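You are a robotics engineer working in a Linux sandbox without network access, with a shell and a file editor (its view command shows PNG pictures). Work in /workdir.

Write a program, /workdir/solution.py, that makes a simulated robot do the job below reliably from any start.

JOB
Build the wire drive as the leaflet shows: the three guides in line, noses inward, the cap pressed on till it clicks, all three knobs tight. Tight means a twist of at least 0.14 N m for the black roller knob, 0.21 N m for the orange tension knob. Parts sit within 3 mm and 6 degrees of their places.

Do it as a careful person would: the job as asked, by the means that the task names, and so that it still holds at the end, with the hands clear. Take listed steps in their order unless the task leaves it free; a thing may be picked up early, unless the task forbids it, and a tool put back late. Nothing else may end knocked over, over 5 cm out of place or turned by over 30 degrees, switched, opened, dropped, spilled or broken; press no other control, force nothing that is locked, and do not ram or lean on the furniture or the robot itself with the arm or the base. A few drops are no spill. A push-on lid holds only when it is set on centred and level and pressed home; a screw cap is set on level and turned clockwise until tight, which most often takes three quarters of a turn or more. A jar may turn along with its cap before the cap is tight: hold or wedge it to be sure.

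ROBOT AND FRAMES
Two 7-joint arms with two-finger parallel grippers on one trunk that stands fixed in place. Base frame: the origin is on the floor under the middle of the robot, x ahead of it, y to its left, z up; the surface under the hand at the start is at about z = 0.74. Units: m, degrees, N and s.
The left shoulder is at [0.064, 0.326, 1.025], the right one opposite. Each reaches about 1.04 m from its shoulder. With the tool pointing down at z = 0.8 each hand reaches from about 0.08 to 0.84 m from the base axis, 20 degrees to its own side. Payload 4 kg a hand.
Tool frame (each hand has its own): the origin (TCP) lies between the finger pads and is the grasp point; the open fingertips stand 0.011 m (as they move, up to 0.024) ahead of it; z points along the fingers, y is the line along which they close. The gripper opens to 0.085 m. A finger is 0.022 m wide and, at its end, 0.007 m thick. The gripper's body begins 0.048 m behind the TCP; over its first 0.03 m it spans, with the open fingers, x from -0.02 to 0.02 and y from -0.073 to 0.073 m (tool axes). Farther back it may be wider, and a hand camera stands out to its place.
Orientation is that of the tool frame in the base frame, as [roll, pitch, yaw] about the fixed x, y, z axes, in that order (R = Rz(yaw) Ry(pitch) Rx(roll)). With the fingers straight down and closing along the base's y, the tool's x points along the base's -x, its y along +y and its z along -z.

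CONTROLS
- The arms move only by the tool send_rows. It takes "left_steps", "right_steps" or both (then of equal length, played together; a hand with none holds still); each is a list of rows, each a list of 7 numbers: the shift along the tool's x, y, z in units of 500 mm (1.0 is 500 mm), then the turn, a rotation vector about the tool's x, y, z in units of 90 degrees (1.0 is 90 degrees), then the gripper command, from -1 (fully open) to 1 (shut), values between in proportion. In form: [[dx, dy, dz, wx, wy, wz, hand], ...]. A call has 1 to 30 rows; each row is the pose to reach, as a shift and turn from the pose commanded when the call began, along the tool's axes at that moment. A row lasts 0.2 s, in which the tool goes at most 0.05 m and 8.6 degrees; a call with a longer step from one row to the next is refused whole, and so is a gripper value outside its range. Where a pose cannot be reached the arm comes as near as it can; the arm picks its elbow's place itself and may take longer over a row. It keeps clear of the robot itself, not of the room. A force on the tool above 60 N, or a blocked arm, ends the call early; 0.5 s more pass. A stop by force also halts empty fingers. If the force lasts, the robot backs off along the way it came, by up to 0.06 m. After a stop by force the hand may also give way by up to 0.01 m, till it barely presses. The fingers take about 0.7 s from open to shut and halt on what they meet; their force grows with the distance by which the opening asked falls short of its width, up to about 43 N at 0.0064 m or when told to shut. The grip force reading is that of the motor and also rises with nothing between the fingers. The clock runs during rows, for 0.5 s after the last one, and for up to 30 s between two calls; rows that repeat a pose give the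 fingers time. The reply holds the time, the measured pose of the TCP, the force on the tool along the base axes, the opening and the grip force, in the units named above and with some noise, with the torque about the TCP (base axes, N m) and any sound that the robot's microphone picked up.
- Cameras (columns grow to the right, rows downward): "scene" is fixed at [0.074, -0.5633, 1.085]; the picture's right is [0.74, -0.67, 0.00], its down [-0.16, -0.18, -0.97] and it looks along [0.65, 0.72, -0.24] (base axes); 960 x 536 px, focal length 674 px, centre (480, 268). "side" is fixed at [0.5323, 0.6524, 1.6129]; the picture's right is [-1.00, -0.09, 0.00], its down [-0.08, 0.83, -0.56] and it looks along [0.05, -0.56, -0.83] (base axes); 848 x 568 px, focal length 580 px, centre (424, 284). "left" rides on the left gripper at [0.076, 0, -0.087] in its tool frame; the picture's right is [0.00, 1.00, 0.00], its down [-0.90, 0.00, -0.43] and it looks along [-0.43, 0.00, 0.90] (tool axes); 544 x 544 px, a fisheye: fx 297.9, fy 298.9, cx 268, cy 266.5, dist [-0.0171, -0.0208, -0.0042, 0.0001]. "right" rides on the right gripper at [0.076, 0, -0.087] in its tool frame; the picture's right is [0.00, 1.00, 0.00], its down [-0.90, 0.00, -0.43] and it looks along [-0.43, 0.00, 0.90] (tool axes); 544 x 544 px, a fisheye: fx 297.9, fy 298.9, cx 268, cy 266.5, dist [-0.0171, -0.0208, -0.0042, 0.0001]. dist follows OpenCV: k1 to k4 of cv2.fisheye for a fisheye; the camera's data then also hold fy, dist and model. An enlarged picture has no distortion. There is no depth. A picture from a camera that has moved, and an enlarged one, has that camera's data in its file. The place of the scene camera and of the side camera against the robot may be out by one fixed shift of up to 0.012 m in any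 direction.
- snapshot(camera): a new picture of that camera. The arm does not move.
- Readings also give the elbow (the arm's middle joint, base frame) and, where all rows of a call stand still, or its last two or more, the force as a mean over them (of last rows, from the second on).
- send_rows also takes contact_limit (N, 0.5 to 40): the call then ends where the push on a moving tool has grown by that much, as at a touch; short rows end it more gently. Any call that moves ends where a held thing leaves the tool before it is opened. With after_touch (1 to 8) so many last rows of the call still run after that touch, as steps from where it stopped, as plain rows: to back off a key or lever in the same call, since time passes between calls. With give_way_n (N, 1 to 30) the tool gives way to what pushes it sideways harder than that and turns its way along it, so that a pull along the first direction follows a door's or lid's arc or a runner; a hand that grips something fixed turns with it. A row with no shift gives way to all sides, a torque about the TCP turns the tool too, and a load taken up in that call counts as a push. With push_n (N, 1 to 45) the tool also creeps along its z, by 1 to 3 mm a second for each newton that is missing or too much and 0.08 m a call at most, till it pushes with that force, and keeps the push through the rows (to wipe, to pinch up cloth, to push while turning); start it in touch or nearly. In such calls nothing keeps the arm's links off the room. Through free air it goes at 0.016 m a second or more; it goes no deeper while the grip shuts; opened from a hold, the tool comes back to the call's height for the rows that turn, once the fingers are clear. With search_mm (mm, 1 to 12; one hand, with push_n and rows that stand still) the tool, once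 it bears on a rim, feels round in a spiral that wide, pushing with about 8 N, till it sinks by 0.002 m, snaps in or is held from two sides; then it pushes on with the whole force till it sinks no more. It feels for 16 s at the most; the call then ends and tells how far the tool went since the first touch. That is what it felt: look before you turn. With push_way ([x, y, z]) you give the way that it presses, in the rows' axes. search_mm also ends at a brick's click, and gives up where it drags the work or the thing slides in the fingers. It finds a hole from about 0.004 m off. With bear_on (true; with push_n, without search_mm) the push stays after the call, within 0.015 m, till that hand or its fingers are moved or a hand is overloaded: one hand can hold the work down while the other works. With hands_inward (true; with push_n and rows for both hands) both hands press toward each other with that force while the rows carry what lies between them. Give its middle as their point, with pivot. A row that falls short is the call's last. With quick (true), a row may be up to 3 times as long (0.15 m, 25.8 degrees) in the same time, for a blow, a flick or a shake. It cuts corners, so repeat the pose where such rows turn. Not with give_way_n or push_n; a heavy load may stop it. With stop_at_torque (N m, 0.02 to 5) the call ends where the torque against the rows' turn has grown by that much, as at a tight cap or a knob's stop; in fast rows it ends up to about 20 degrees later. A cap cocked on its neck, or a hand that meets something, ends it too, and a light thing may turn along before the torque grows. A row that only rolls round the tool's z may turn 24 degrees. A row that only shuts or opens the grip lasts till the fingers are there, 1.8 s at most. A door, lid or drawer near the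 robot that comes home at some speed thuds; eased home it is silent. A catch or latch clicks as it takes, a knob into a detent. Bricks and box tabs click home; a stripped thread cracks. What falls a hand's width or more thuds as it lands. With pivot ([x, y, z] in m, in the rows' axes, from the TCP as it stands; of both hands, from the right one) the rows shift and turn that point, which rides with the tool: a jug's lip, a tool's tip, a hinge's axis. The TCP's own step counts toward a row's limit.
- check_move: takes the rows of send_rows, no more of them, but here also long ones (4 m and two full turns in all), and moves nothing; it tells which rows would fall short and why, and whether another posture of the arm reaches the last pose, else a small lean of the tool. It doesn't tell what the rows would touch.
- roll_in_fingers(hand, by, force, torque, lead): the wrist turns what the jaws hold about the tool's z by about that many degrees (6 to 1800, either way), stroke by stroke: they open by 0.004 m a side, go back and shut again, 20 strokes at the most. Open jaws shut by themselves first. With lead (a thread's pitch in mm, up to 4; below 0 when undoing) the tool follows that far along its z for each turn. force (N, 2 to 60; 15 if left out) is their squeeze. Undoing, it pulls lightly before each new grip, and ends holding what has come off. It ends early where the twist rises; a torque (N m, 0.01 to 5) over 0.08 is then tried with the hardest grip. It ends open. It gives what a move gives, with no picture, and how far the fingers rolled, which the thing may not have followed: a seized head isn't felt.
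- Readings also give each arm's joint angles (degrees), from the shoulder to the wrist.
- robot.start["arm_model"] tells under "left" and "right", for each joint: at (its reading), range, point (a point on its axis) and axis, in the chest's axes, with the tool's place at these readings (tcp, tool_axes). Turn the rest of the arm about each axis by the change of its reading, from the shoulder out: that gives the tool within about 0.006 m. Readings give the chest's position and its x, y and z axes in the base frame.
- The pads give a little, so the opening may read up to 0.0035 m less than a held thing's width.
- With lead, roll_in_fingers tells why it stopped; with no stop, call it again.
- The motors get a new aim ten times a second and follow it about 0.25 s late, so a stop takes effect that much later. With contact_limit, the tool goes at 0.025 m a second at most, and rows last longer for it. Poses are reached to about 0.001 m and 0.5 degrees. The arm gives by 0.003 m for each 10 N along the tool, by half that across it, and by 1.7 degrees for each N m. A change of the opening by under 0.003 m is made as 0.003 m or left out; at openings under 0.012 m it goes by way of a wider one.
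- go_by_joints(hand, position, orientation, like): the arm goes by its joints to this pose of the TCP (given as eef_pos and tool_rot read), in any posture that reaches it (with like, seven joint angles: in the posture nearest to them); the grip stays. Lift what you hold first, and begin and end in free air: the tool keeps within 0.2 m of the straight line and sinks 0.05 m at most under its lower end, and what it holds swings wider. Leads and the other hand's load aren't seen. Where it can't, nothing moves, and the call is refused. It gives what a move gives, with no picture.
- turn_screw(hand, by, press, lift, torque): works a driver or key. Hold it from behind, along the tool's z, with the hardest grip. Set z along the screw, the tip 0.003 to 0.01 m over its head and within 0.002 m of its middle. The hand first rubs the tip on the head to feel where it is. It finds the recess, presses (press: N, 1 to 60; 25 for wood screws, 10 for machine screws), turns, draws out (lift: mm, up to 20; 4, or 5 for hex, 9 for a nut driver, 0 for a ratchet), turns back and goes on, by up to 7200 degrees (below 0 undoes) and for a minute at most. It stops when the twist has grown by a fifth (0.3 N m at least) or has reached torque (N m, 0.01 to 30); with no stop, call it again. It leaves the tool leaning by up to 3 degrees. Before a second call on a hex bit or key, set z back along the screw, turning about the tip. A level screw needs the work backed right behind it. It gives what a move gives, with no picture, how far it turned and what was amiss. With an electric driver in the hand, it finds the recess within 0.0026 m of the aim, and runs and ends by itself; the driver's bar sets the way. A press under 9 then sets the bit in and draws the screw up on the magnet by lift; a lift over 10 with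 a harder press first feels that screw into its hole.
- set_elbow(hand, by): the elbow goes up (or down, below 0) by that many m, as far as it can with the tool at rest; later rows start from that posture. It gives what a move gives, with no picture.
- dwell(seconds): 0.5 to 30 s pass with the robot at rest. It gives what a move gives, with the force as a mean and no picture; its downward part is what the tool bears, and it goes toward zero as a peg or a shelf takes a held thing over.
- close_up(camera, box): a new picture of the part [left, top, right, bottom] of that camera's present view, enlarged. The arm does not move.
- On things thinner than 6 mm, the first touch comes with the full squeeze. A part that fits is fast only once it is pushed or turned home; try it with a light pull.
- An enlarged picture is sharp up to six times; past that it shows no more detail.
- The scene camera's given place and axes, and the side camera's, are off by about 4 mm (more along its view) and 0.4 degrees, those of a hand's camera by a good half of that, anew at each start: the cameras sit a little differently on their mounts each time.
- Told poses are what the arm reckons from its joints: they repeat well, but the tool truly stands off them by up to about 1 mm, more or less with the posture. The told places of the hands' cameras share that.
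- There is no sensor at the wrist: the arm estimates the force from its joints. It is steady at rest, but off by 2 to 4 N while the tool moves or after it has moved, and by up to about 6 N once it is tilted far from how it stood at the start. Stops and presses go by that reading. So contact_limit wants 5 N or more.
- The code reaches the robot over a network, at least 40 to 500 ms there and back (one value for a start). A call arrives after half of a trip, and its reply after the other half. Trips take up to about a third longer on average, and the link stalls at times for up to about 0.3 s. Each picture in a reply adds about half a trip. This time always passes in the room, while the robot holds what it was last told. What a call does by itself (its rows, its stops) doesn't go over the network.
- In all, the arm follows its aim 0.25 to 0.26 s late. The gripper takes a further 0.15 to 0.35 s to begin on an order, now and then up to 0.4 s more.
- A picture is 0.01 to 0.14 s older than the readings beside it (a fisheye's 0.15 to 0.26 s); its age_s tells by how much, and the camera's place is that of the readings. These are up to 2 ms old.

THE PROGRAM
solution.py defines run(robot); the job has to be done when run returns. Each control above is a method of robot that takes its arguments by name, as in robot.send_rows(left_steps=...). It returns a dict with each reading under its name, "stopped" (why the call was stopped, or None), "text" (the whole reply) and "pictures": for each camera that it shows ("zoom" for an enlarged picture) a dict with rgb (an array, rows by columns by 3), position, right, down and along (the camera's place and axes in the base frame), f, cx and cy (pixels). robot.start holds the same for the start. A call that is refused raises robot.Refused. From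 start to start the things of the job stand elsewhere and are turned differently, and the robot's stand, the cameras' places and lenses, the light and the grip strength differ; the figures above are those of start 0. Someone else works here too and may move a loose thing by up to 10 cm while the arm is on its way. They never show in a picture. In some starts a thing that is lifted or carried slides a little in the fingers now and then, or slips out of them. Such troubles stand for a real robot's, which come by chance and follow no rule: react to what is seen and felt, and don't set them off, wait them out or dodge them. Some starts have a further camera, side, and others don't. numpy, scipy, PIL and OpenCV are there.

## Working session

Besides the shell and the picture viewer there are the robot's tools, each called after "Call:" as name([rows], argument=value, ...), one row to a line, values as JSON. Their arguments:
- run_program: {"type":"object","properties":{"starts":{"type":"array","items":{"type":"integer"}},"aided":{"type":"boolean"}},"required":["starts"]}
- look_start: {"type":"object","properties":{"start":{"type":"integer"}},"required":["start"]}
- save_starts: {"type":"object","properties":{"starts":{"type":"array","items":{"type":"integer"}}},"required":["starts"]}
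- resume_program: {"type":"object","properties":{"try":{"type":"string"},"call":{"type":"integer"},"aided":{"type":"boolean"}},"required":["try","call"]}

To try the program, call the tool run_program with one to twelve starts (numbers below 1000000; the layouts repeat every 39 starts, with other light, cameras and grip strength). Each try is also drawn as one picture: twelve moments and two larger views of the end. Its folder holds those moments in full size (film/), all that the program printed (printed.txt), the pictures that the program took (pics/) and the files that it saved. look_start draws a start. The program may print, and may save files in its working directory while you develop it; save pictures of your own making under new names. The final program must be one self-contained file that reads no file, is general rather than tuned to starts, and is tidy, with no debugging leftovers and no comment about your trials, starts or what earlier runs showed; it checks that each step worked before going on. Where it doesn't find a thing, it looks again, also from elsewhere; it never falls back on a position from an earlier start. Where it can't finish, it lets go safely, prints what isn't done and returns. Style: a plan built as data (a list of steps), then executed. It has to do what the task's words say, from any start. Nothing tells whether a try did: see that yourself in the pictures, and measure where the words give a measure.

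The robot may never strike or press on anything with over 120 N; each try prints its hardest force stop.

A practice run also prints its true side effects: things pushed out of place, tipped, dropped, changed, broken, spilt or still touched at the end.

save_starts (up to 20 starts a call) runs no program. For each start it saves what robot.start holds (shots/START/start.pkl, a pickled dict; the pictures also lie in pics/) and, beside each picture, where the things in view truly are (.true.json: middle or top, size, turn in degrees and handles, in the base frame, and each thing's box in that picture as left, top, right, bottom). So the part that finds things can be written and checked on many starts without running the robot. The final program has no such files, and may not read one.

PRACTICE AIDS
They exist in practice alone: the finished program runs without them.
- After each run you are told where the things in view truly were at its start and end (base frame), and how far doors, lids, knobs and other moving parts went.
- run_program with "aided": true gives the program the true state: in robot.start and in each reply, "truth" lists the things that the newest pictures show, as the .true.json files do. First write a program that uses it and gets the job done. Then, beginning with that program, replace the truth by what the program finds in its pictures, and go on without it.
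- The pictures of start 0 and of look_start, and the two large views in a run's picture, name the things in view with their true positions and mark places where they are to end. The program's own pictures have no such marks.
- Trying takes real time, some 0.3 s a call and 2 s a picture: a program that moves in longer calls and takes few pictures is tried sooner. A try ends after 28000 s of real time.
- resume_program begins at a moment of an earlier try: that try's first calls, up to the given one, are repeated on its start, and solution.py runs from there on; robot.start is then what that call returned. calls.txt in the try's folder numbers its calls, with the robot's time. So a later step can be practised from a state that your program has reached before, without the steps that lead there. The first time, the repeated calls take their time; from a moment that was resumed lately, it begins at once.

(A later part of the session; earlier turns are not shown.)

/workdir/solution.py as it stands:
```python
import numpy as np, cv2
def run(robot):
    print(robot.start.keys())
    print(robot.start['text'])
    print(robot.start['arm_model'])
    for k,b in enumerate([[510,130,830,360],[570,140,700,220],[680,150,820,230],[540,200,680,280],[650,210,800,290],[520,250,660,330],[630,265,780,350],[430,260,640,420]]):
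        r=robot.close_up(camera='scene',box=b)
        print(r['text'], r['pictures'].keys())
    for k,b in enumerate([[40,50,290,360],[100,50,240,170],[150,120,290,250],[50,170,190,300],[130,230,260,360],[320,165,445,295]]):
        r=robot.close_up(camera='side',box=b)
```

View /workdir/pics/scenes.png

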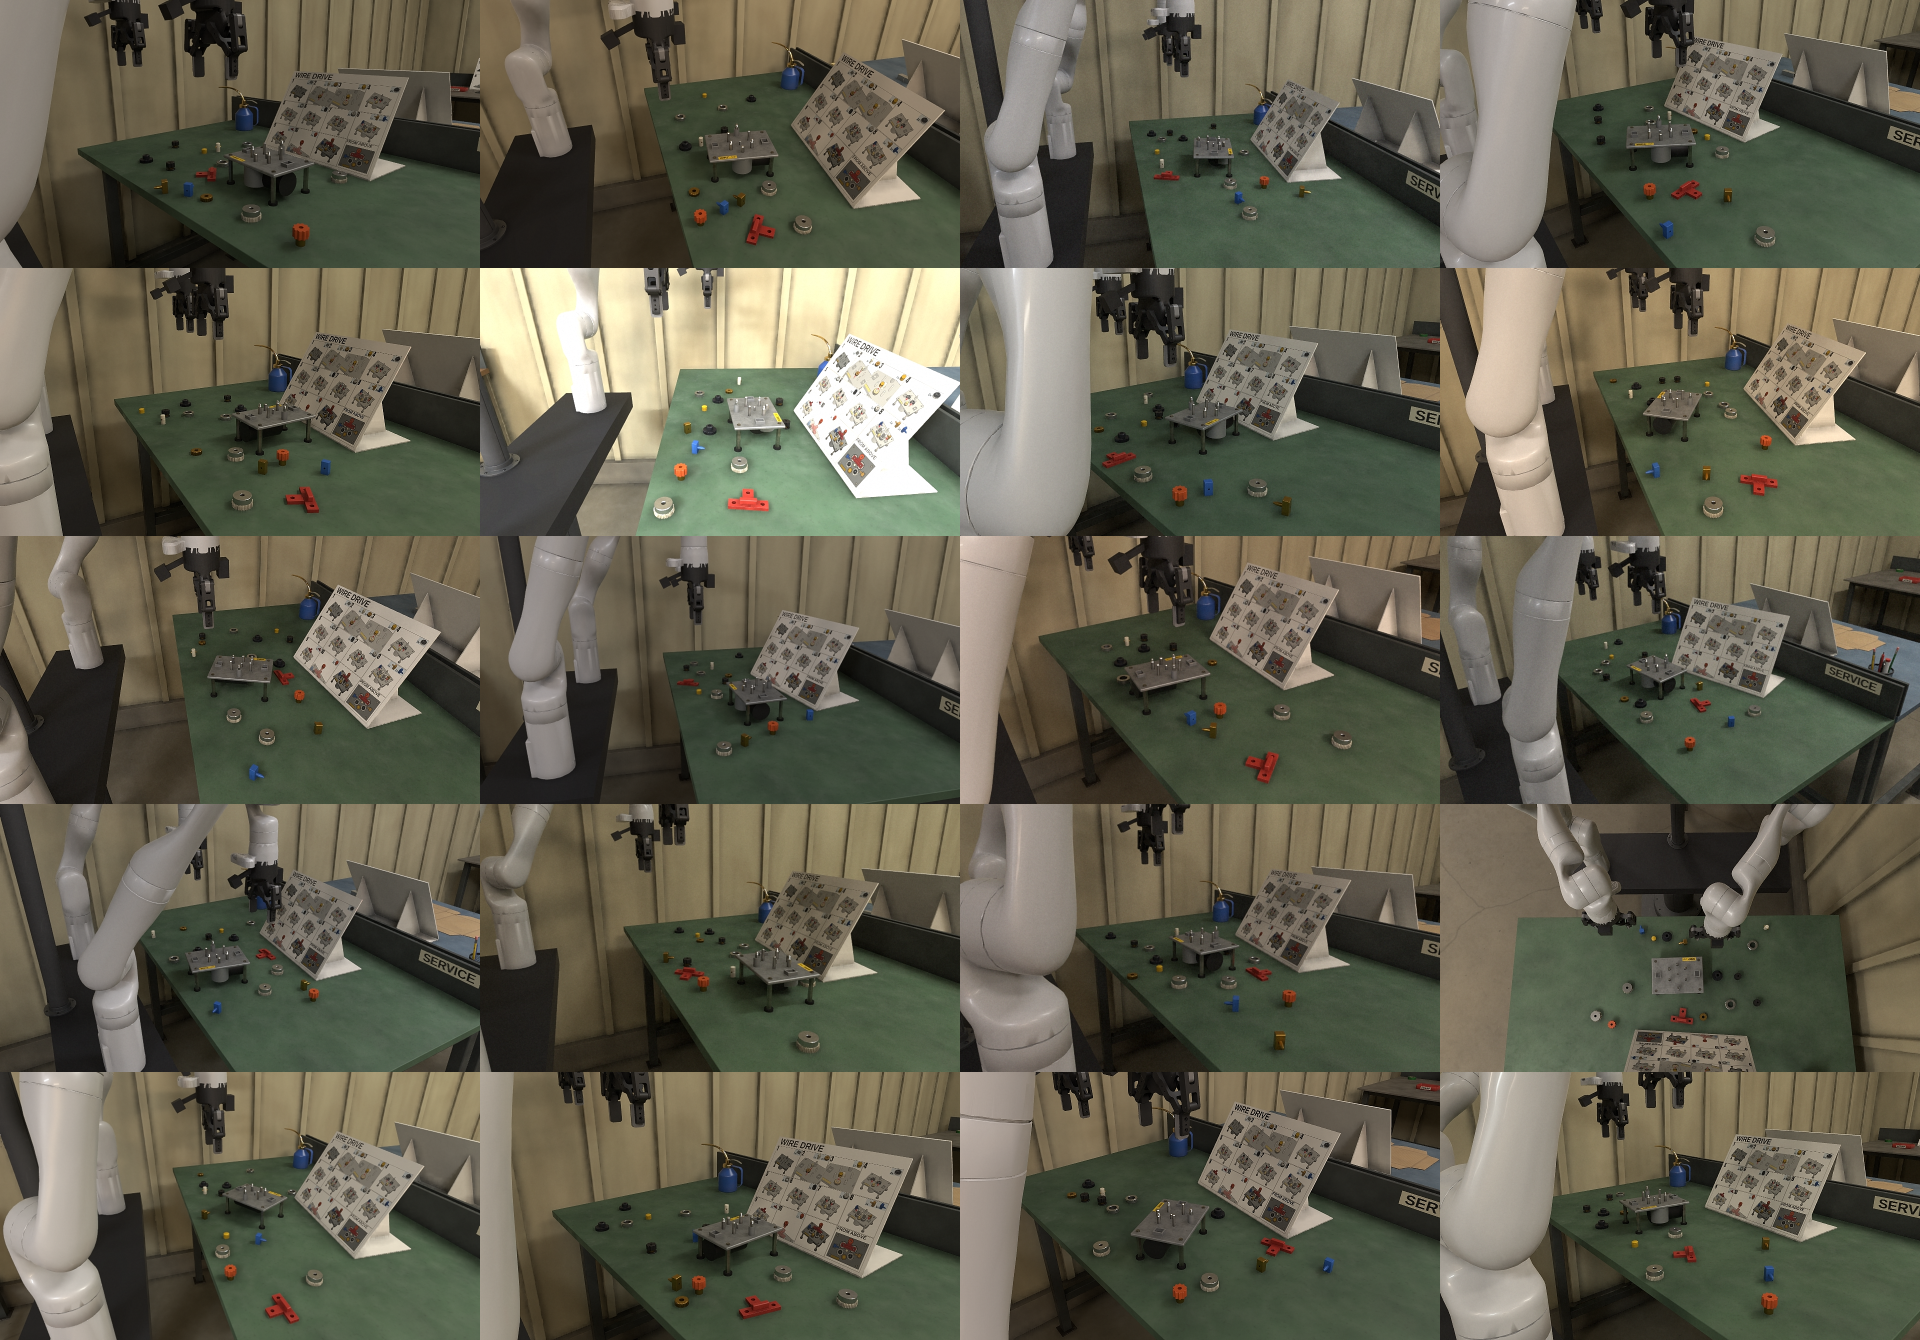

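View /workdir/pics/sides.png

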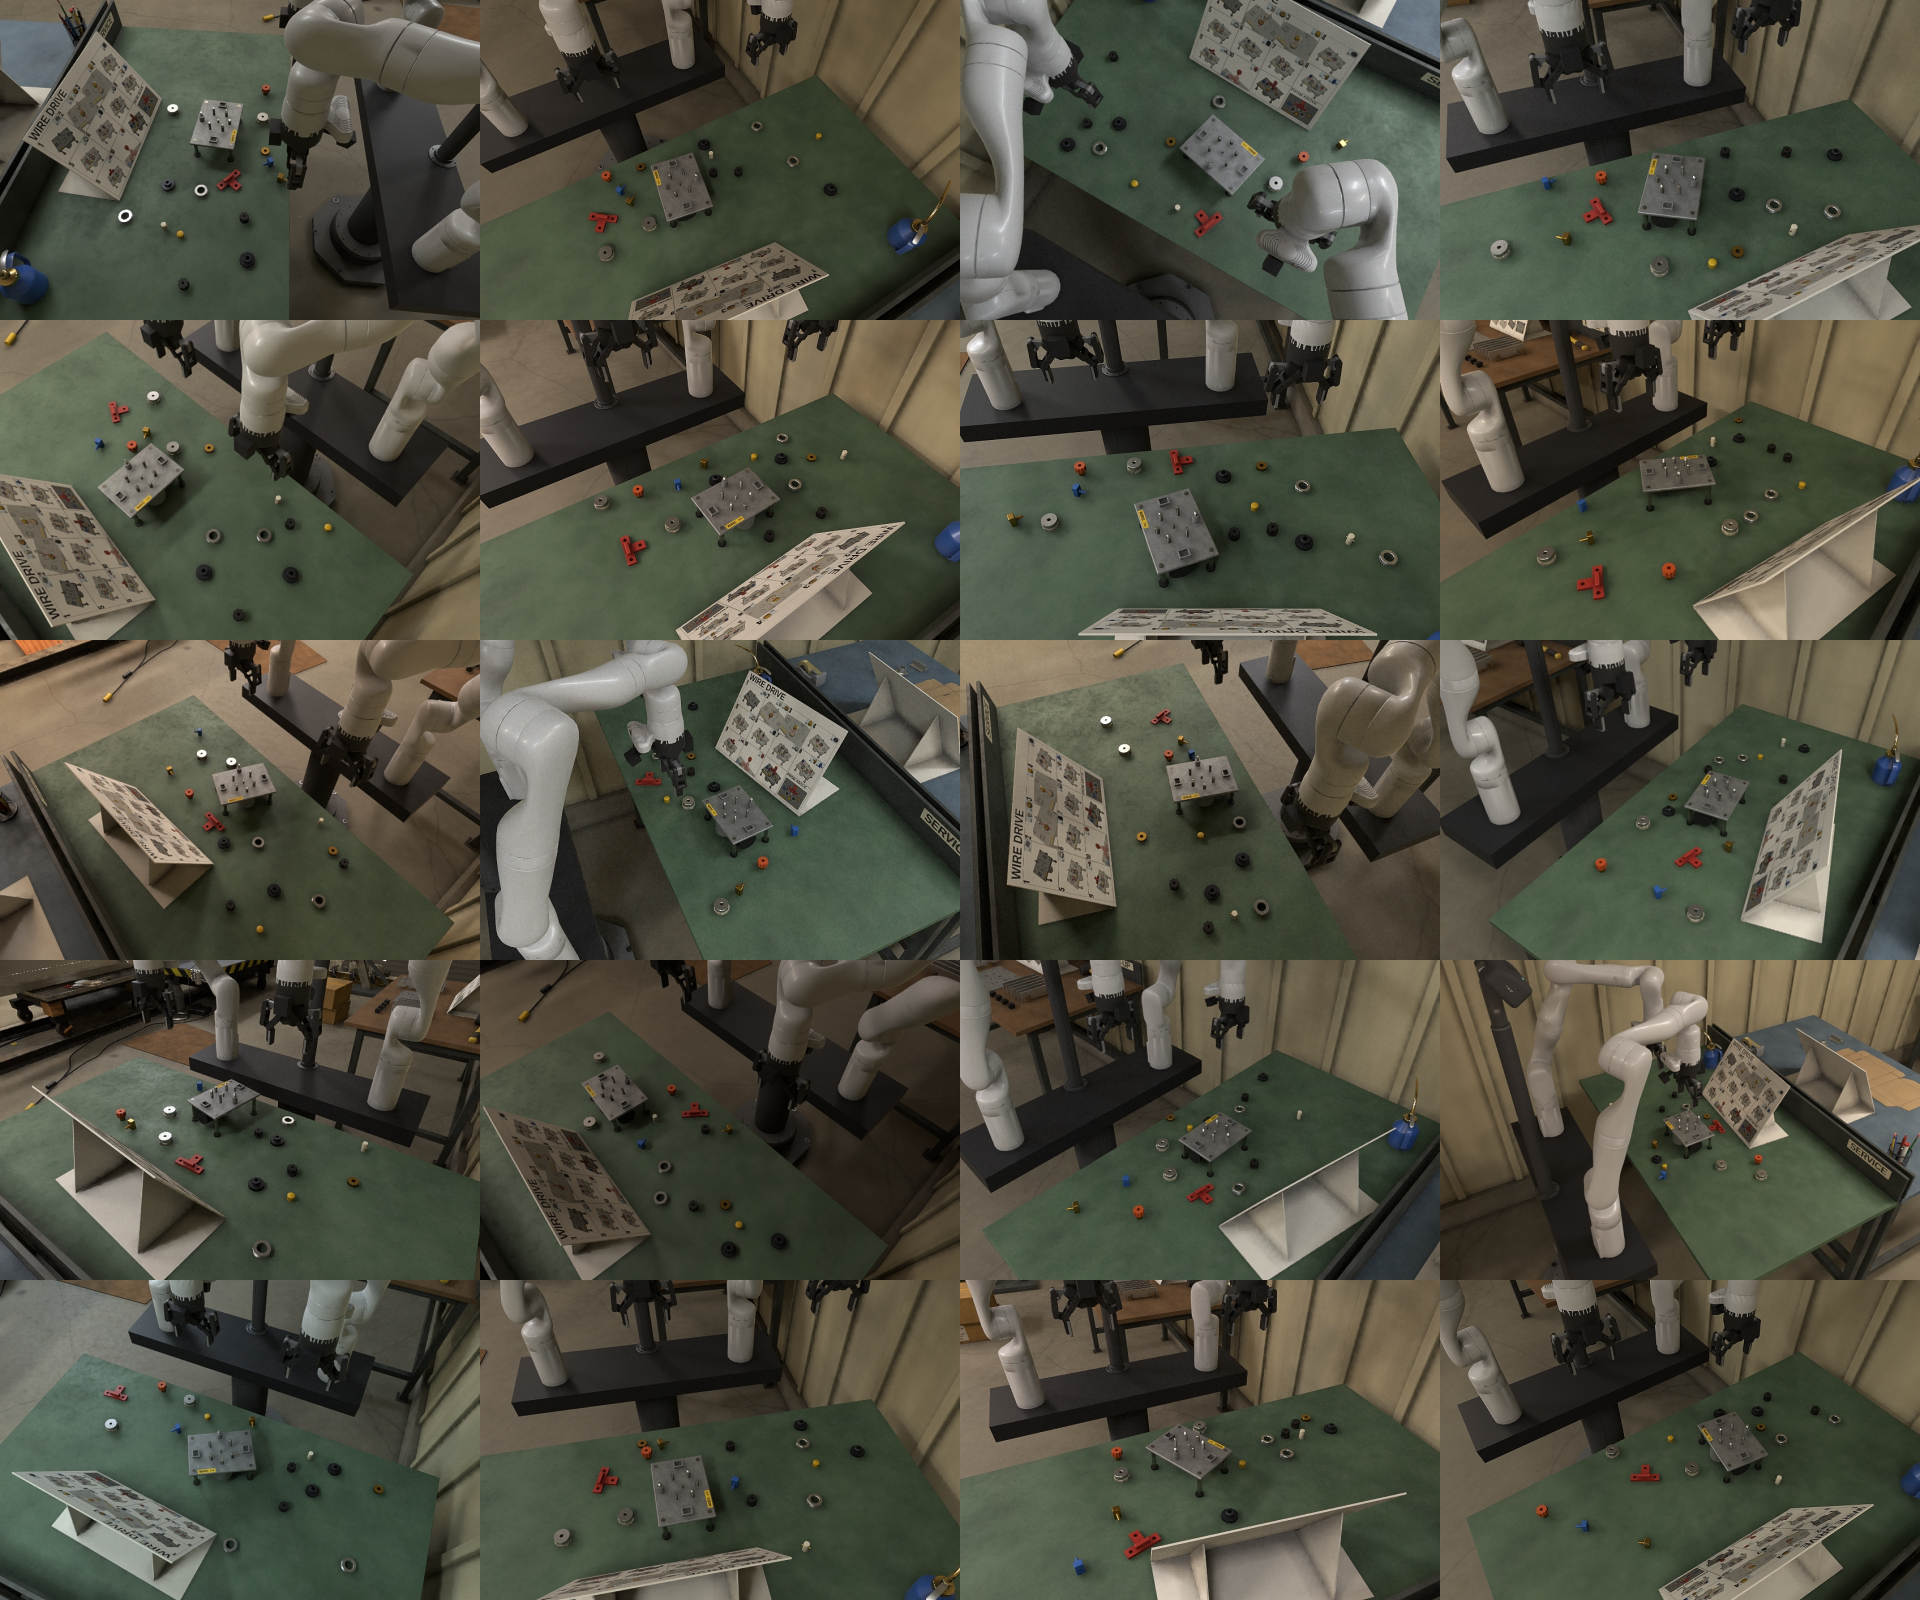

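```bash
cd /workdir; cat > /tmp/m.py <<'E'
import pickle, numpy as np, cv2, json, collections
A=collections.defaultdict(list)
T={}
for s in range(20):
    th={}
    for c in ['scene','side','left','right']:
        for t in json.load(open(f'shots/{s}/pics/000_{c}.true.json'))['things']:
            th[(t['name'],tuple(t['centre']))]=t
    T[s]=list(th.values())
    b=[t for t in th.values() if 'base' in t['name']][0]
    P=np.array([t['centre'][:2] for t in th.values() if 'base' not in t['name']])
    D=np.linalg.norm(P[:,None]-P[None],axis=2)+np.eye(len(P))
    a=np.radians(b['yaw']);R=np.array([[np.cos(a),-np.sin(a)],[np.sin(a),np.cos(a)]])
    L=(P-b['centre'][:2])@R
    dd=np.linalg.norm(np.maximum(np.abs(L)-[.095,.0675],0),axis=1)
    print(s,len(th),b['centre'],b['yaw'],b['foot_top_z'],'mind',D.min().round(3),'tobase',dd.min().round(3))
    for t in th.values(): A[t['name']].append(t['centre']+t['size']+[t['tilt']])
for k,v in A.items():
    v=np.array(v);print(k,len(v),v.min(0),v.max(0))
pickle.dump(T,open('truth0.pkl','wb'))
E
python3 /tmp/m.py; python3 -c "
import pickle
d=pickle.load(open('/workdir/shots/0/start.pkl','rb'))
print({k:(v if k!='rgb' else v.shape) for k,v in d['pictures']['left'].items()})"
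```

```text
0 16 [0.666, -0.014, 0.798] -94.0 [0.74, 0.857] mind 0.05 tobase 0.066
1 16 [0.59, 0.067, 0.798] -9.0 [0.74, 0.857] mind 0.05 tobase 0.045
2 16 [0.594, 0.091, 0.798] 77.0 [0.74, 0.857] mind 0.072 tobase 0.046
3 16 [0.526, 0.08, 0.798] -28.0 [0.74, 0.857] mind 0.066 tobase 0.078
4 16 [0.648, -0.066, 0.798] -177.0 [0.74, 0.857] mind 0.059 tobase 0.051
5 16 [0.598, 0.136, 0.798] 93.0 [0.74, 0.857] mind 0.071 tobase 0.043
6 16 [0.645, 0.135, 0.798] 13.0 [0.74, 0.857] mind 0.073 tobase 0.067
7 16 [0.453, -0.026, 0.798] -128.0 [0.74, 0.857] mind 0.066 tobase 0.065
8 16 [0.566, 0.041, 0.798] 158.0 [0.74, 0.857] mind 0.052 tobase 0.047
9 16 [0.628, -0.112, 0.798] -85.0 [0.74, 0.857] mind 0.074 tobase 0.062
10 16 [0.55, 0.089, 0.798] 171.0 [0.74, 0.857] mind 0.07 tobase 0.065
11 16 [0.593, 0.047, 0.798] -81.0 [0.74, 0.857] mind 0.063 tobase 0.04
12 16 [0.426, -0.069, 0.798] -11.0 [0.74, 0.857] mind 0.061 tobase 0.072
13 16 [0.677, -0.164, 0.798] 85.0 [0.74, 0.857] mind 0.067 tobase 0.033
14 16 [0.572, 0.1, 0.798] -90.0 [0.74, 0.857] mind 0.072 tobase 0.045
15 16 [0.529, -0.006, 0.798] -89.0 [0.74, 0.857] mind 0.053 tobase 0.059
16 16 [0.551, 0.126, 0.798] 120.0 [0.74, 0.857] mind 0.073 tobase 0.064
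17 16 [0.665, 0.033, 0.798] -179.0 [0.74, 0.857] mind 0.053 tobase 0.073
18 16 [0.588, 0.05, 0.798] -152.0 [0.74, 0.857] mind 0.048 tobase 0.038
19 16 [0.624, 0.187, 0.798] -9.0 [0.74, 0.857] mind 0.07 tobase 0.057
wire drive base 20 [ 0.426 -0.164  0.798  0.19   0.135  0.117  0.   ] [0.677 0.187 0.798 0.19  0.135 0.117 0.   ]
brass pinion 20 [ 0.343 -0.056  0.745  0.027  0.027  0.01   0.   ] [0.766 0.585 0.745 0.027 0.027 0.01  0.   ]
white centre guide 20 [ 0.334 -0.031  0.755  0.021  0.014  0.03   0.   ] [0.847 0.541 0.755 0.021 0.014 0.03  0.   ]
black drive gear 40 [ 0.366 -0.047  0.751  0.039  0.039  0.022  0.   ] [0.8   0.552 0.751 0.039 0.039 0.022 0.   ]
grooved feed roller 40 [0.339 0.033 0.746 0.038 0.038 0.012 0.   ] [0.893 0.603 0.746 0.038 0.038 0.012 0.   ]
geared pressure roller 40 [ 0.376 -0.402  0.751  0.039  0.039  0.022  0.   ] [0.84  0.145 0.751 0.039 0.039 0.022 0.   ]
blue inlet guide 20 [ 0.311 -0.32   0.756  0.033  0.018  0.032  0.   ] [0.781 0.173 0.756 0.033 0.018 0.032 0.   ]
brass outlet guide 20 [ 0.383 -0.345  0.756  0.033  0.018  0.032  0.   ] [0.808 0.159 0.756 0.033 0.018 0.032 0.   ]
red pressure bridge 20 [ 0.385 -0.375  0.75   0.084  0.055  0.02   0.   ] [0.763 0.205 0.75  0.084 0.055 0.02  0.   ]
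yellow shaft cap 20 [ 0.374 -0.099  0.748  0.018  0.018  0.016  0.   ] [0.819 0.569 0.748 0.018 0.018 0.016 0.   ]
black roller knob 40 [0.42  0.073 0.751 0.027 0.027 0.023 0.   ] [0.841 0.542 0.751 0.027 0.027 0.023 0.   ]
orange tension knob 20 [ 0.37  -0.366  0.757  0.029  0.029  0.034  0.   ] [ 0.717 -0.045  0.757  0.029  0.029  0.034  0.   ]
{'position': array([0.388 , 0.2831, 1.1396]), 'right': array([-2.e-04,  1.e+00, -5.e-04]), 'down': array([9.025e-01, 4.000e-04, 4.307e-01]), 'along': array([ 4.307e-01, -4.000e-04, -9.025e-01]), 'f': 297.9, 'cx': 268.0, 'cy': 266.5, 'fy': 298.9, 'dist': array([-0.0171, -0.0208, -0.0042,  0.0001]), 'model': 'fisheye', 'age_s': 0.228, 'rgb': (544, 544, 3)}
```

```bash
mkdir -p /workdir/dev; cd /workdir; cat > dev/xlib.py <<'E'
import numpy as np, cv2, pickle
from scipy.spatial.transform import Rotation as Rot
np.set_printoptions(precision=4, suppress=True, linewidth=200)
def down(yaw, pitch=0.0):
    """yaw 0: camera on robot's side"""
    return (Rot.from_euler('z',yaw,degrees=True)*Rot.from_euler('y',-pitch,degrees=True)).as_matrix()@np.diag([-1.,1,-1])
class Arm:
    def __init__(s,robot,side):
        s.r=robot;s.side=side;s.g=-1;s.last=robot.start;s.sync()
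    def meas(s):
        return np.array(s.last[s.side+'_eef_pos']),Rot.from_euler('xyz',s.last[s.side+'_tool_rot'],degrees=True).as_matrix()
    def sync(s):
        s.p,s.R=s.meas()
    def rows(s,poses,**kw):
        rows=[]
        for p,R,g in poses:
            rows.append([*(s.R.T@(p-s.p)/0.5),*(Rot.from_matrix(s.R.T@R).as_rotvec()/(np.pi/2)),g])
        s.last=s.r.send_rows(**{s.side+'_steps':[[float(v) for v in r] for r in rows]},**kw)
        s.p,s.R,s.g=poses[-1]
        if s.last['stopped']:
            print('STOP',s.last['stopped']);s.sync()
        return s.last
    def go(s,p=None,R=None,g=None,step=0.04,ang=8,hold=0,**kw):
        p=s.p if p is None else np.array(p,float);R=s.R if R is None else R;g=s.g if g is None else g
        rv=Rot.from_matrix(s.R.T@R).as_rotvec()
        n=max(1,int(np.ceil(max(np.linalg.norm(p-s.p)/step,np.degrees(np.linalg.norm(rv))/ang))))
        P=[(s.p+(p-s.p)*i/n,s.R@Rot.from_rotvec(rv*i/n).as_matrix(),g) for i in range(1,n+1)]
        P+=[P[-1]]*hold
        while P:
            k=min(30,int(170/ang))
            r=s.rows(P[:k],**kw);P=P[k:]
            if r['stopped']:break
        return r
    def width(s,w): return float(np.clip(1-2*w/0.085,-1,1))
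    def show(s,tag=''):
        l=s.last;k=s.side
        p,R=s.meas()
        print(tag,'t',l['time_s'],'p',p,'err',(p-s.p)*1000,'rerr',np.degrees(Rot.from_matrix(R@s.R.T).as_rotvec()).round(2),'F',l[k+'_contact_force'],'T',l[k+'_ft_torque'],'w',l[k+'_gripper_width'],'gf',l[k+'_finger_force'],'q',l[k+'_joint angles'])
def project(c,P):
    d=np.atleast_2d(P)-c['position']
    x,y,z=d@c['right'],d@c['down'],d@c['along']
    if c.get('model')=='fisheye':
        r=np.hypot(x,y)+1e-12;t=np.arctan2(r,z);k=c['dist']
        td=t*(1+k[0]*t**2+k[1]*t**4+k[2]*t**6+k[3]*t**8)
        return np.c_[c['cx']+c['f']*td*x/r,c['cy']+c['fy']*td*y/r]
    return np.c_[c['cx']+c['f']*x/z,c['cy']+c['f']*y/z]
def zoom(robot,side,cam,P,half):
    u,v=project(cam,P)[0]
    return robot.close_up(camera=side,box=[int(u-half),int(v-half),int(u+half),int(v+half)])
E
cat > dev/x1.py <<'E'
def run(robot):
    A=Arm(robot,'right');B=Arm(robot,'left')
    B.go([0.4,0.45,1.05])
    r=A.go([0.80,0.05,1.0],down(0,35),hold=2);A.show();print(r['text']);print(r.keys(),r['pictures'].keys())
    r=robot.snapshot(camera='right');print(r['text'],r.keys())
    for b in [[120,60,420,360],[120,120,280,280],[260,120,420,280],[120,220,280,380],[260,220,420,380]]:
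        r=robot.close_up(camera='right',box=b);print(r['text'],{k:(v if k!='rgb' else v.shape) for k,v in r['pictures']['zoom'].items()})
    r=A.go([0.62,-0.014,0.92],down(0),hold=2);A.show()
    c=robot.snapshot(camera='right')['pictures']['right']
    zoom(robot,'right',c,[0.666,-0.014,0.82],140)
    zoom(robot,'right',c,[0.666,-0.014,0.82],70)
E
cat dev/xlib.py dev/x1.py > solution.py
```

```text
(no output)
```

Call:
run_program(starts=[0], aided=true)

```text
start 0: the program ran to its end; ended at 9 s after 12 calls; force stops 0; side effects: none; picture: runs/004_start0/film.png
truly, at the start (base frame, m): wire drive base middle [0.666, -0.014, 0.798], turned -94.0 degrees; brass pinion middle [0.51, 0.032, 0.745], turned -146.0 degrees; white centre guide middle [0.775, 0.318, 0.755], turned 168.0 degrees; black drive gear middle [0.541, 0.387, 0.751], turned 64.0 degrees; grooved feed roller middle [0.693, 0.194, 0.746], turned -167.0 degrees; geared pressure roller middle [0.526, -0.102, 0.751], turned 46.0 degrees; black drive gear middle [0.795, 0.182, 0.751], turned 169.0 degrees; grooved feed roller middle [0.893, 0.295, 0.746], turned 134.0 degrees; geared pressure roller middle [0.84, -0.114, 0.751], turned -112.0 degrees; blue inlet guide middle [0.501, 0.085, 0.756], turned 28.0 degrees; brass outlet guide middle [0.452, 0.139, 0.756], turned 155.0 degrees; red pressure bridge middle [0.603, 0.158, 0.75], turned 50.0 degrees; yellow shaft cap middle [0.728, 0.335, 0.748], turned -28.0 degrees; black roller knob middle [0.558, 0.271, 0.751], turned 37.0 degrees; black roller knob middle [0.695, 0.464, 0.751], turned 161.0 degrees; orange tension knob middle [0.521, -0.233, 0.757], turned -10.0 degrees
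truly, at the end (base frame, m): wire drive base middle [0.666, -0.014, 0.798], turned -94.0 degrees; brass pinion middle [0.51, 0.032, 0.745], turned -146.0 degrees; white centre guide middle [0.775, 0.318, 0.755], turned 168.0 degrees; black drive gear middle [0.541, 0.387, 0.751], turned 64.0 degrees; grooved feed roller middle [0.693, 0.194, 0.746], turned -167.0 degrees; geared pressure roller middle [0.526, -0.102, 0.751], turned 46.0 degrees; black drive gear middle [0.795, 0.182, 0.751], turned 169.0 degrees; grooved feed roller middle [0.893, 0.295, 0.746], turned 134.0 degrees; geared pressure roller middle [0.84, -0.114, 0.751], turned -112.0 degrees; blue inlet guide middle [0.501, 0.085, 0.756], turned 28.0 degrees; brass outlet guide middle [0.452, 0.139, 0.756], turned 155.0 degrees; red pressure bridge middle [0.603, 0.158, 0.75], turned 50.0 degrees; yellow shaft cap middle [0.728, 0.335, 0.748], turned -28.0 degrees; black roller knob middle [0.558, 0.271, 0.751], turned 37.0 degrees; black roller knob middle [0.695, 0.464, 0.751], turned 161.0 degrees; orange tension knob middle [0.521, -0.233, 0.757], turned -10.0 degrees
 [31.3, 60.8, -13.1, 25.9, 33.5, 66.4, 138.9]
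right_elbow: [0.3762, -0.144, 1.2322]
right joints allow a turn about the tool's z of: [330.0, -40.0]
chest position: [0.0001, 0.0, 1.0247]
chest axes: [[1.0, 0.0, 0.0], [0.0, 1.0, 0.0], [0.0, 0.0, 1.0]]
dict_keys(['stopped', 'text', 'time_s', 'left_eef_pos', 'left_tool_rot', 'left_contact_force', 'left_mean force', 'left_ft_torque', 'left_gripper_width', 'left_finger_force', 'left_joint angles', 'left_elbow', 'right_eef_pos', 'right_tool_rot', 'right_contact_force', 'right_mean force', 'right_ft_torque', 'right_gripper_width', 'right_finger_force', 'right_joint angles', 'right_elbow', "right joints allow a turn about the tool's z of", 'chest position', 'chest axes', 'truth', 'pictures']) dict_keys([])
taken dict_keys(['stopped', 'text', 'taken', 'truth', 'pictures'])
1.28 times; it has an f, cx and cy of its own {'position': array([0.6875, 0.0501, 1.0294]), 'right': array([0.0032, 1.    , 0.0013]), 'down': array([ 0.494 , -0.0027,  0.8695]), 'along': array([ 0.8695, -0.0022, -0.494 ]), 'f': 382.3, 'cx': 267.0, 'cy': 390.2, 'age_s': 0.168, 'rgb': (544, 544, 3)}
2.79 times; it has an f, cx and cy of its own {'position': array([0.6875, 0.0502, 1.0294]), 'right': array([0.0032, 1.    , 0.0014]), 'down': array([ 0.4941, -0.0028,  0.8694]), 'along': array([ 0.8694, -0.0021, -0.4941]), 'f': 832.2, 'cx': 507.0, 'cy': 501.4, 'age_s': 0.157, 'rgb': (544, 544, 3)}
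2.77 times; it has an f, cx and cy of its own {'position': array([0.6875, 0.0502, 1.0295]), 'right': array([0.0032, 1.    , 0.0014]), 'down': array([ 0.4941, -0.0029,  0.8694]), 'along': array([ 0.8694, -0.0021, -0.4941]), 'f': 824.8, 'cx': 24.0, 'cy': 500.9, 'age_s': 0.179, 'rgb': (544, 544, 3)}
2.93 times; it has an f, cx and cy of its own {'position': array([0.6875, 0.0502, 1.0296]), 'right': array([0.0032, 1.    , 0.0015]), 'down': array([ 0.4941, -0.0029,  0.8694]), 'along': array([ 0.8694, -0.0021, -0.4941]), 'f': 871.8, 'cx': 506.9, 'cy': 153.2, 'age_s': 0.169, 'rgb': (544, 544, 3)}
2.90 times; it has an f, cx and cy of its own {'position': array([0.6875, 0.0502, 1.0295]), 'right': array([0.0032, 1.    , 0.0015]), 'down': array([ 0.4941, -0.0029,  0.8694]), 'along': array([ 0.8694, -0.0021, -0.4941]), 'f': 864.3, 'cx': 24.3, 'cy': 153.6, 'age_s': 0.158, 'rgb': (544, 544, 3)}
 t 8.8 p [ 0.62   -0.0141  0.9205] err [ 0.  -0.1  0.5] rerr [ 0.1  0.1 -0.2] F [0.0, -3.0, 0.7] T [0.37, 0.08, -0.02] w 0.0851 gf 0.1 q [21.2, 54.3, -23.4, 46.6, 18.9, 81.9, 141.7]
```

```bash
cd /workdir; ls runs/004_start0/pics; head -40 runs/004_start0/printed.txt; cat > dev/tile.py <<'E'
import sys,cv2,numpy as np
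out=sys.argv[1];n=int(sys.argv[2]);fs=sys.argv[3:]
ims=[cv2.imread(f) for f in fs]
h,w=ims[0].shape[:2]
ims=[cv2.resize(i,(w,h)) for i in ims]
for i,f in zip(ims,fs): cv2.putText(i,f.split('/')[-1],(4,14),0,0.5,(0,255,255),1)
while len(ims)%n: ims.append(ims[0]*0)
cv2.imwrite(out,np.vstack([np.hstack(ims[i:i+n]) for i in range(0,len(ims),n)]))
E
python3 dev/tile.py pics/t.png 3 $(ls runs/004_start0/pics/*.png | grep -v 000_)
```

```text
000_left.json
000_left.png
000_right.json
000_right.png
000_scene.json
000_scene.png
000_side.json
000_side.png
004_right.json
004_right.png
005_zoom.json
005_zoom.png
006_zoom.json
006_zoom.png
007_zoom.json
007_zoom.png
008_zoom.json
008_zoom.png
009_zoom.json
009_zoom.png
011_right.json
011_right.png
012_zoom.json
012_zoom.png
013_zoom.json
013_zoom.png
 t 5.4 p [0.7996 0.0496 1.0004] err [-0.4 -0.4  0.4] rerr [ 0.08  0.1  -0.14] F [-0.6, -1.7, 2.2] T [0.05, -0.07, 0.22] w 0.0851 gf 0.1 q [31.3, 60.8, -13.1, 25.9, 33.5, 66.4, 138.9]
time_s: 5.4
left_eef_pos: [0.4005, 0.4496, 1.0501]
left_tool_rot: [-180.0, 0.0, -180.0]
left_contact_force: [0.7, 0.6, 0.5]
left_mean force: [0.67, 0.53, 0.51]
left_ft_torque: [-0.05, -0.03, -0.12]
left_gripper_width: 0.0851
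left_finger_force: 0.1
left_joint angles: [99.2, -36.3, 81.4, 98.9, 35.9, 87.8, 158.6]
left_elbow: [0.1099, 0.5691, 1.368]
right_eef_pos: [0.7996, 0.0496, 1.0004]
right_tool_rot: [179.9, 34.9, 179.8]
right_contact_force: [-0.6, -1.7, 2.2]
right_mean force: [0.61, -2.01, 1.72]
right_ft_torque: [0.05, -0.07, 0.22]
right_gripper_width: 0.0851
right_finger_force: 0.1
right_joint angles: [31.3, 60.8, -13.1, 25.9, 33.5, 66.4, 138.9]
right_elbow: [0.3762, -0.144, 1.2322]
right joints allow a turn about the tool's z of: [330.0, -40.0]
chest position: [0.0001, 0.0, 1.0247]
chest axes: [[1.0, 0.0, 0.0], [0.0, 1.0, 0.0], [0.0, 0.0, 1.0]]
dict_keys(['stopped', 'text', 'time_s', 'left_eef_pos', 'left_tool_rot', 'left_contact_force', 'left_mean force', 'left_ft_torque', 'left_gripper_width', 'left_finger_force', 'left_joint angles', 'left_elbow', 'right_eef_pos', 'right_tool_rot', 'right_contact_force', 'right_mean force', 'right_ft_torque', 'right_gripper_width', 'right_finger_force', 'right_joint angles', 'right_elbow', "right joints allow a turn about the tool's z of", 'chest position', 'chest axes', 'truth', 'pictures']) dict_keys([])
taken dict_keys(['stopped', 'text', 'taken', 'truth', 'pictures'])
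1.28 times; it has an f, cx and cy of its own {'position': array([0.6875, 0.0501, 1.0294]), 'right': array([0.0032, 1.    , 0.0013]), 'down': array([ 0.494 , -0.0027,  0.8695]), 'along': array([ 0.8695, -0.0022, -0.494 ]), 'f': 382.3, 'cx': 267.0, 'cy': 390.2, 'age_s': 0.168, 'rgb': (544, 544, 3)}
2.79 times; it has an f, cx and cy of its own {'position': array([0.6875, 0.0502, 1.0294]), 'right': array([0.0032, 1.    , 0.0014]), 'down': array([ 0.4941, -0.0028,  0.8694]), 'along': array([ 0.8694, -0.0021, -0.4941]), 'f': 832.2, 'cx': 507.0, 'cy': 501.4, 'age_s': 0.157, 'rgb': (544, 544, 3)}
2.77 times; it has an f, cx and cy of its own {'position': array([0.6875, 0.0502, 1.0295]), 'right': array([0.0032, 1.    , 0.0014]), 'down': array([ 0.4941, -0.0029,  0.8694]), 'along': array([ 0.8694, -0.0021, -0.4941]), 'f': 824.8, 'cx': 24.0, 'cy': 500.9, 'age_s': 0.179, 'rgb': (544, 544, 3)}
2.93 times; it has an f, cx and cy of its own {'position': array([0.6875, 0.0502, 1.0296]), 'right': array([0.0032, 1.    , 0.0015]), 'down': array([ 0.4941, -0.0029,  0.8694]), 'along': array([ 0.8694, -0.0021, -0.4941]), 'f': 871.8, 'cx': 506.9, 'cy': 153.2, 'age_s': 0.169, 'rgb': (544, 544, 3)}
2.90 times; it has an f, cx and cy of its own {'position': array([0.6875, 0.0502, 1.0295]), 'right': array([0.0032, 1.    , 0.0015]), 'down': array([ 0.4941, -0.0029,  0.8694]), 'along': array([ 0.8694, -0.0021, -0.4941]), 'f': 864.3, 'cx': 24.3, 'cy': 153.6, 'age_s': 0.158, 'rgb': (544, 544, 3)}
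 t 8.8 p [ 0.62   -0.0141  0.9205] err [ 0.  -0.1  0.5] rerr [ 0.1  0.1 -0.2] F [0.0, -3.0, 0.7] T [0.37, 0.08, -0.02] w 0.0851 gf 0.1 q [21.2, 54.3, -23.4, 46.6, 18.9, 81.9, 141.7]
```

View /workdir/pics/t.png

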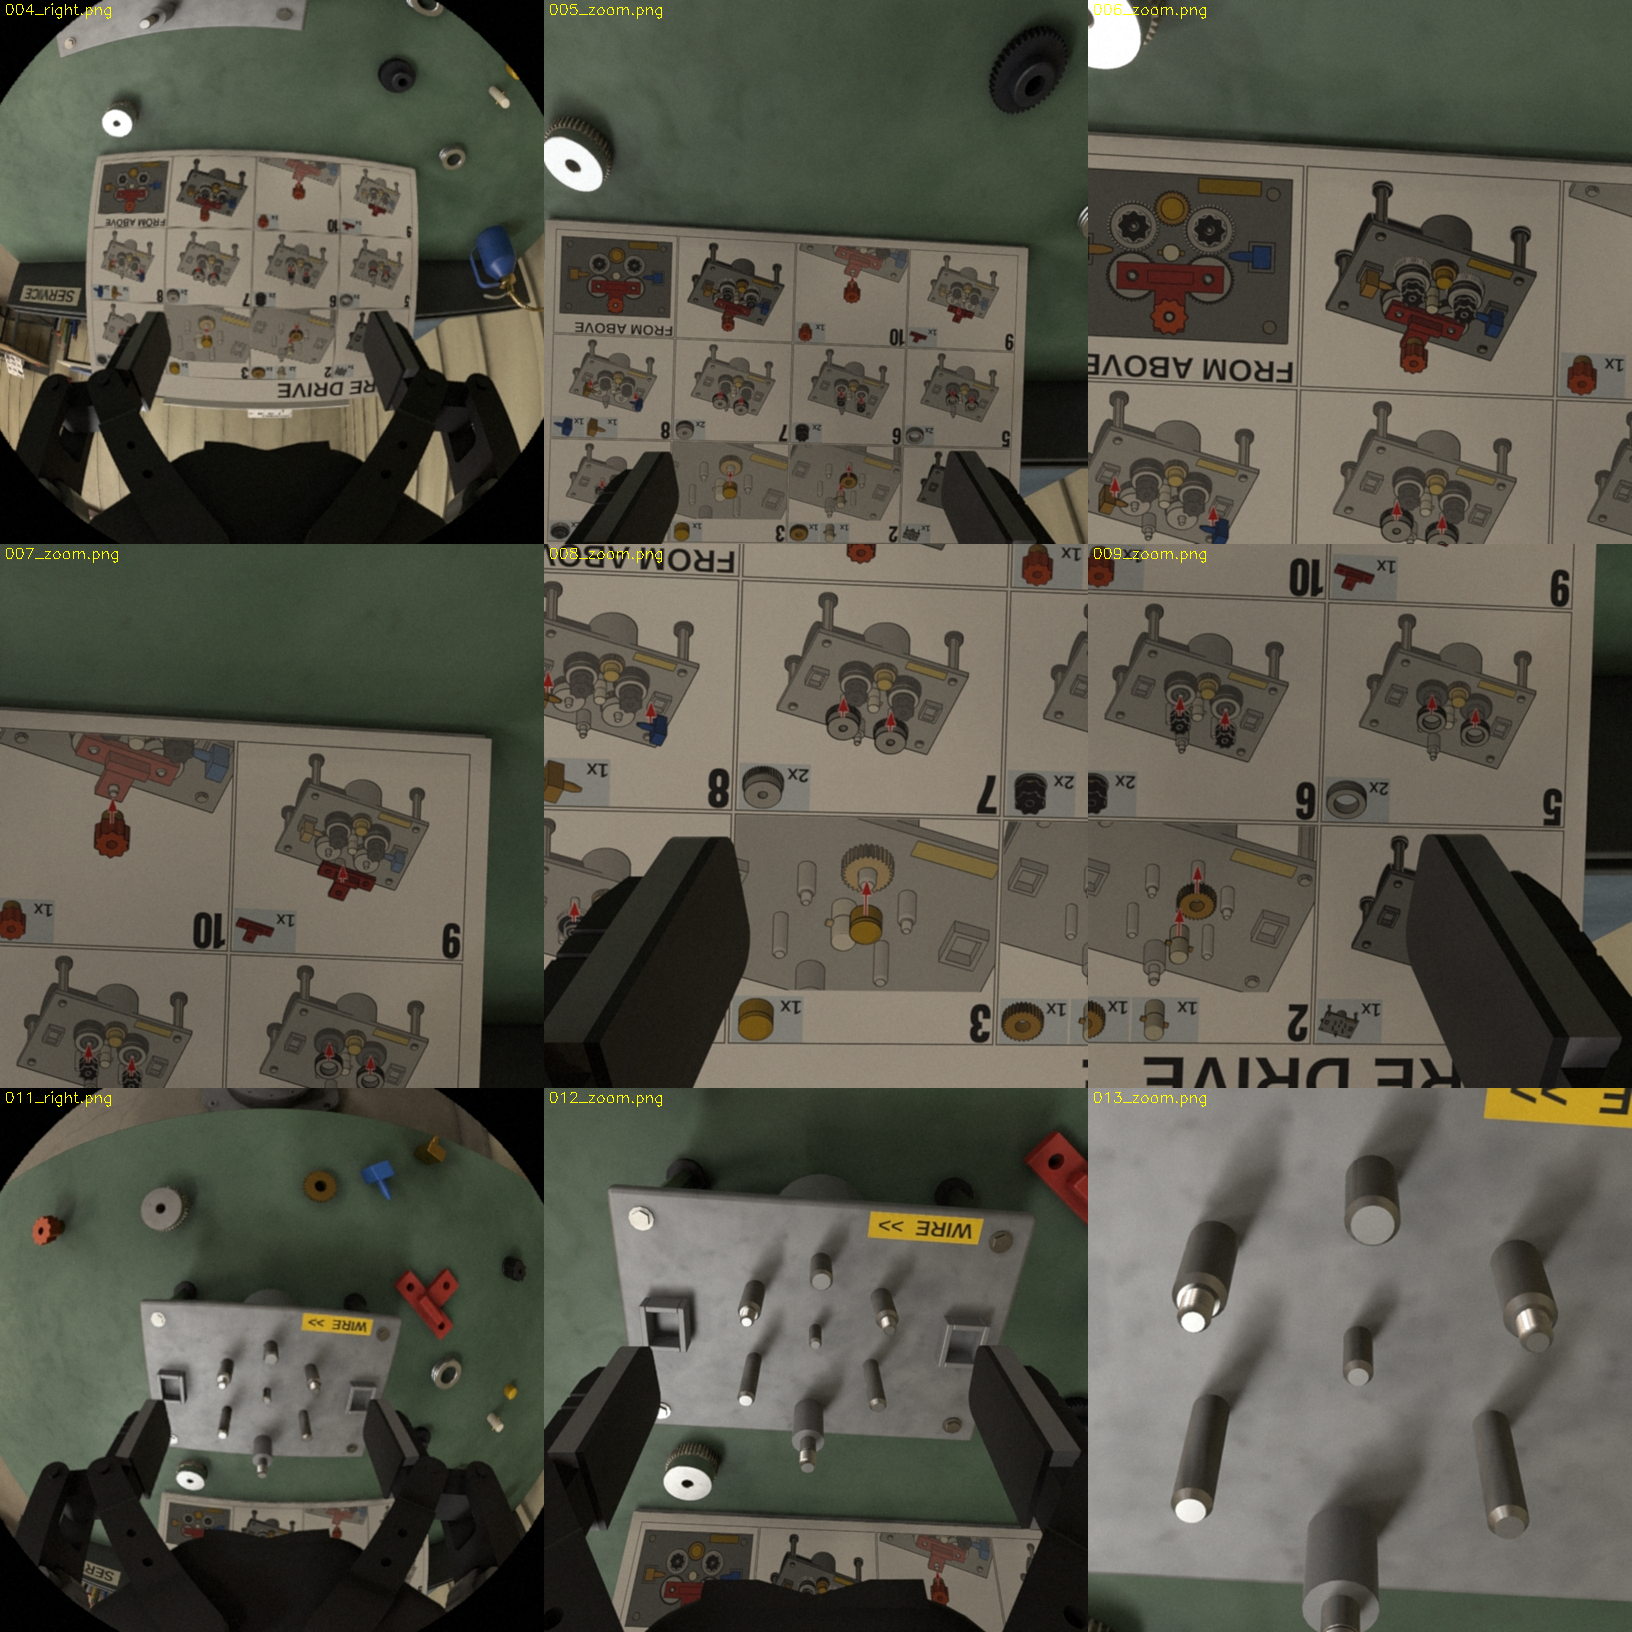

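```bash
cd /workdir; cat > dev/x2.py <<'E'
def truth(robot):
    d={}
    T=robot.start['truth']
    return T
def run(robot):
    T=robot.start['truth'];print(T[:2] if isinstance(T,list) else T)
    T=T['things'] if isinstance(T,dict) else T
    A=Arm(robot,'right');B=Arm(robot,'left')
    B.go([0.4,0.45,1.05])
    r=A.go([0.80,0.05,1.0],down(0,35),hold=2)
    for b in [[95,150,175,230],[172,150,252,230],[95,225,175,305],[160,295,250,385],[245,295,335,385],[255,150,335,230]]:
        r=robot.close_up(camera='right',box=b)
    A.go([0.4,-0.3,1.05],down(0))
    seen=set()
    for t in T:
        if 'base' in t['name'] or t['name'] in seen: continue
        seen.add(t['name'])
        P=np.array(t['centre'])
        arm=B if P[1]>0 else A
        if arm is A: B.go([0.4,0.45,1.05],down(0))
        else: A.go([0.4,-0.3,1.05],down(0))
        for d in ([0.076,0,0.06],[-0.03,0,0.05]):
            z=0.9
            arm.go([arm.p[0],arm.p[1],max(z,arm.p[2])])
            q=P+d
            if np.linalg.norm(q[:2]-[0.666,-0.014])<0.2: q[2]=0.88
            arm.go([q[0],q[1],z]);arm.go(q,hold=2)
            c=robot.snapshot(camera=arm.side)['pictures'][arm.side]
            zoom(robot,arm.side,c,P,50 if 'bridge' not in t['name'] else 90)
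            print(t['name'],t['yaw'])
        arm.go([arm.p[0],arm.p[1],0.95])
E
cat dev/xlib.py dev/x2.py > solution.py
```

```text
(no output)
```

Call:
run_program(starts=[0], aided=true)

```text
start 0: the program ran to its end; ended at 153 s after 141 calls; force stops 0; side effects: none; picture: runs/005_start0/film.png
truly, at the start (base frame, m): wire drive base middle [0.666, -0.014, 0.798], turned -94.0 degrees; brass pinion middle [0.51, 0.032, 0.745], turned -146.0 degrees; white centre guide middle [0.775, 0.318, 0.755], turned 168.0 degrees; black drive gear middle [0.541, 0.387, 0.751], turned 64.0 degrees; grooved feed roller middle [0.693, 0.194, 0.746], turned -167.0 degrees; geared pressure roller middle [0.526, -0.102, 0.751], turned 46.0 degrees; black drive gear middle [0.795, 0.182, 0.751], turned 169.0 degrees; grooved feed roller middle [0.893, 0.295, 0.746], turned 134.0 degrees; geared pressure roller middle [0.84, -0.114, 0.751], turned -112.0 degrees; blue inlet guide middle [0.501, 0.085, 0.756], turned 28.0 degrees; brass outlet guide middle [0.452, 0.139, 0.756], turned 155.0 degrees; red pressure bridge middle [0.603, 0.158, 0.75], turned 50.0 degrees; yellow shaft cap middle [0.728, 0.335, 0.748], turned -28.0 degrees; black roller knob middle [0.558, 0.271, 0.751], turned 37.0 degrees; black roller knob middle [0.695, 0.464, 0.751], turned 161.0 degrees; orange tension knob middle [0.521, -0.233, 0.757], turned -10.0 degrees
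truly, at the end (base frame, m): wire drive base middle [0.666, -0.014, 0.798], turned -94.0 degrees; brass pinion middle [0.51, 0.032, 0.745], turned -146.0 degrees; white centre guide middle [0.775, 0.318, 0.755], turned 168.0 degrees; black drive gear middle [0.541, 0.387, 0.751], turned 64.0 degrees; grooved feed roller middle [0.693, 0.194, 0.746], turned -167.0 degrees; geared pressure roller middle [0.526, -0.102, 0.751], turned 46.0 degrees; black drive gear middle [0.795, 0.182, 0.751], turned 169.0 degrees; grooved feed roller middle [0.893, 0.295, 0.746], turned 134.0 degrees; geared pressure roller middle [0.84, -0.114, 0.751], turned -112.0 degrees; blue inlet guide middle [0.501, 0.085, 0.756], turned 28.0 degrees; brass outlet guide middle [0.452, 0.139, 0.756], turned 155.0 degrees; red pressure bridge middle [0.603, 0.158, 0.75], turned 50.0 degrees; yellow shaft cap middle [0.728, 0.335, 0.748], turned -28.0 degrees; black roller knob middle [0.558, 0.271, 0.751], turned 37.0 degrees; black roller knob middle [0.695, 0.464, 0.751], turned 161.0 degrees; orange tension knob middle [0.521, -0.233, 0.757], turned -10.0 degrees
[{'name': 'wire drive base', 'centre': [0.666, -0.014, 0.798], 'size': [0.19, 0.135, 0.117], 'yaw': -94.0, 'tilt': 0, 'foot_top_z': [0.74, 0.857]}, {'name': 'brass pinion', 'centre': [0.51, 0.032, 0.745], 'size': [0.027, 0.027, 0.01], 'yaw': -146.0, 'tilt': 0, 'foot_top_z': [0.74, 0.75]}]
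brass pinion -146.0
brass pinion -146.0
white centre guide 168.0
white centre guide 168.0
black drive gear 64.0
black drive gear 64.0
grooved feed roller -167.0
grooved feed roller -167.0
geared pressure roller 46.0
geared pressure roller 46.0
blue inlet guide 28.0
blue inlet guide 28.0
brass outlet guide 155.0
brass outlet guide 155.0
red pressure bridge 50.0
red pressure bridge 50.0
yellow shaft cap -28.0
yellow shaft cap -28.0
black roller knob 37.0
black roller knob 37.0
orange tension knob -10.0
orange tension knob -10.0
```

```bash
cd /workdir; F=($(ls runs/005_start0/pics/*zoom.png)); python3 dev/tile.py pics/t.png 3 ${F[@]:0:6}; python3 -c "
import cv2
a=cv2.imread('pics/t.png');cv2.imwrite('pics/t.png',a[::-1,::-1])"; python3 dev/tile.py pics/t2.png 4 ${F[@]:6:12};python3 dev/tile.py pics/t3.png 4 ${F[@]:18:10}
```

```text
(no output)
```

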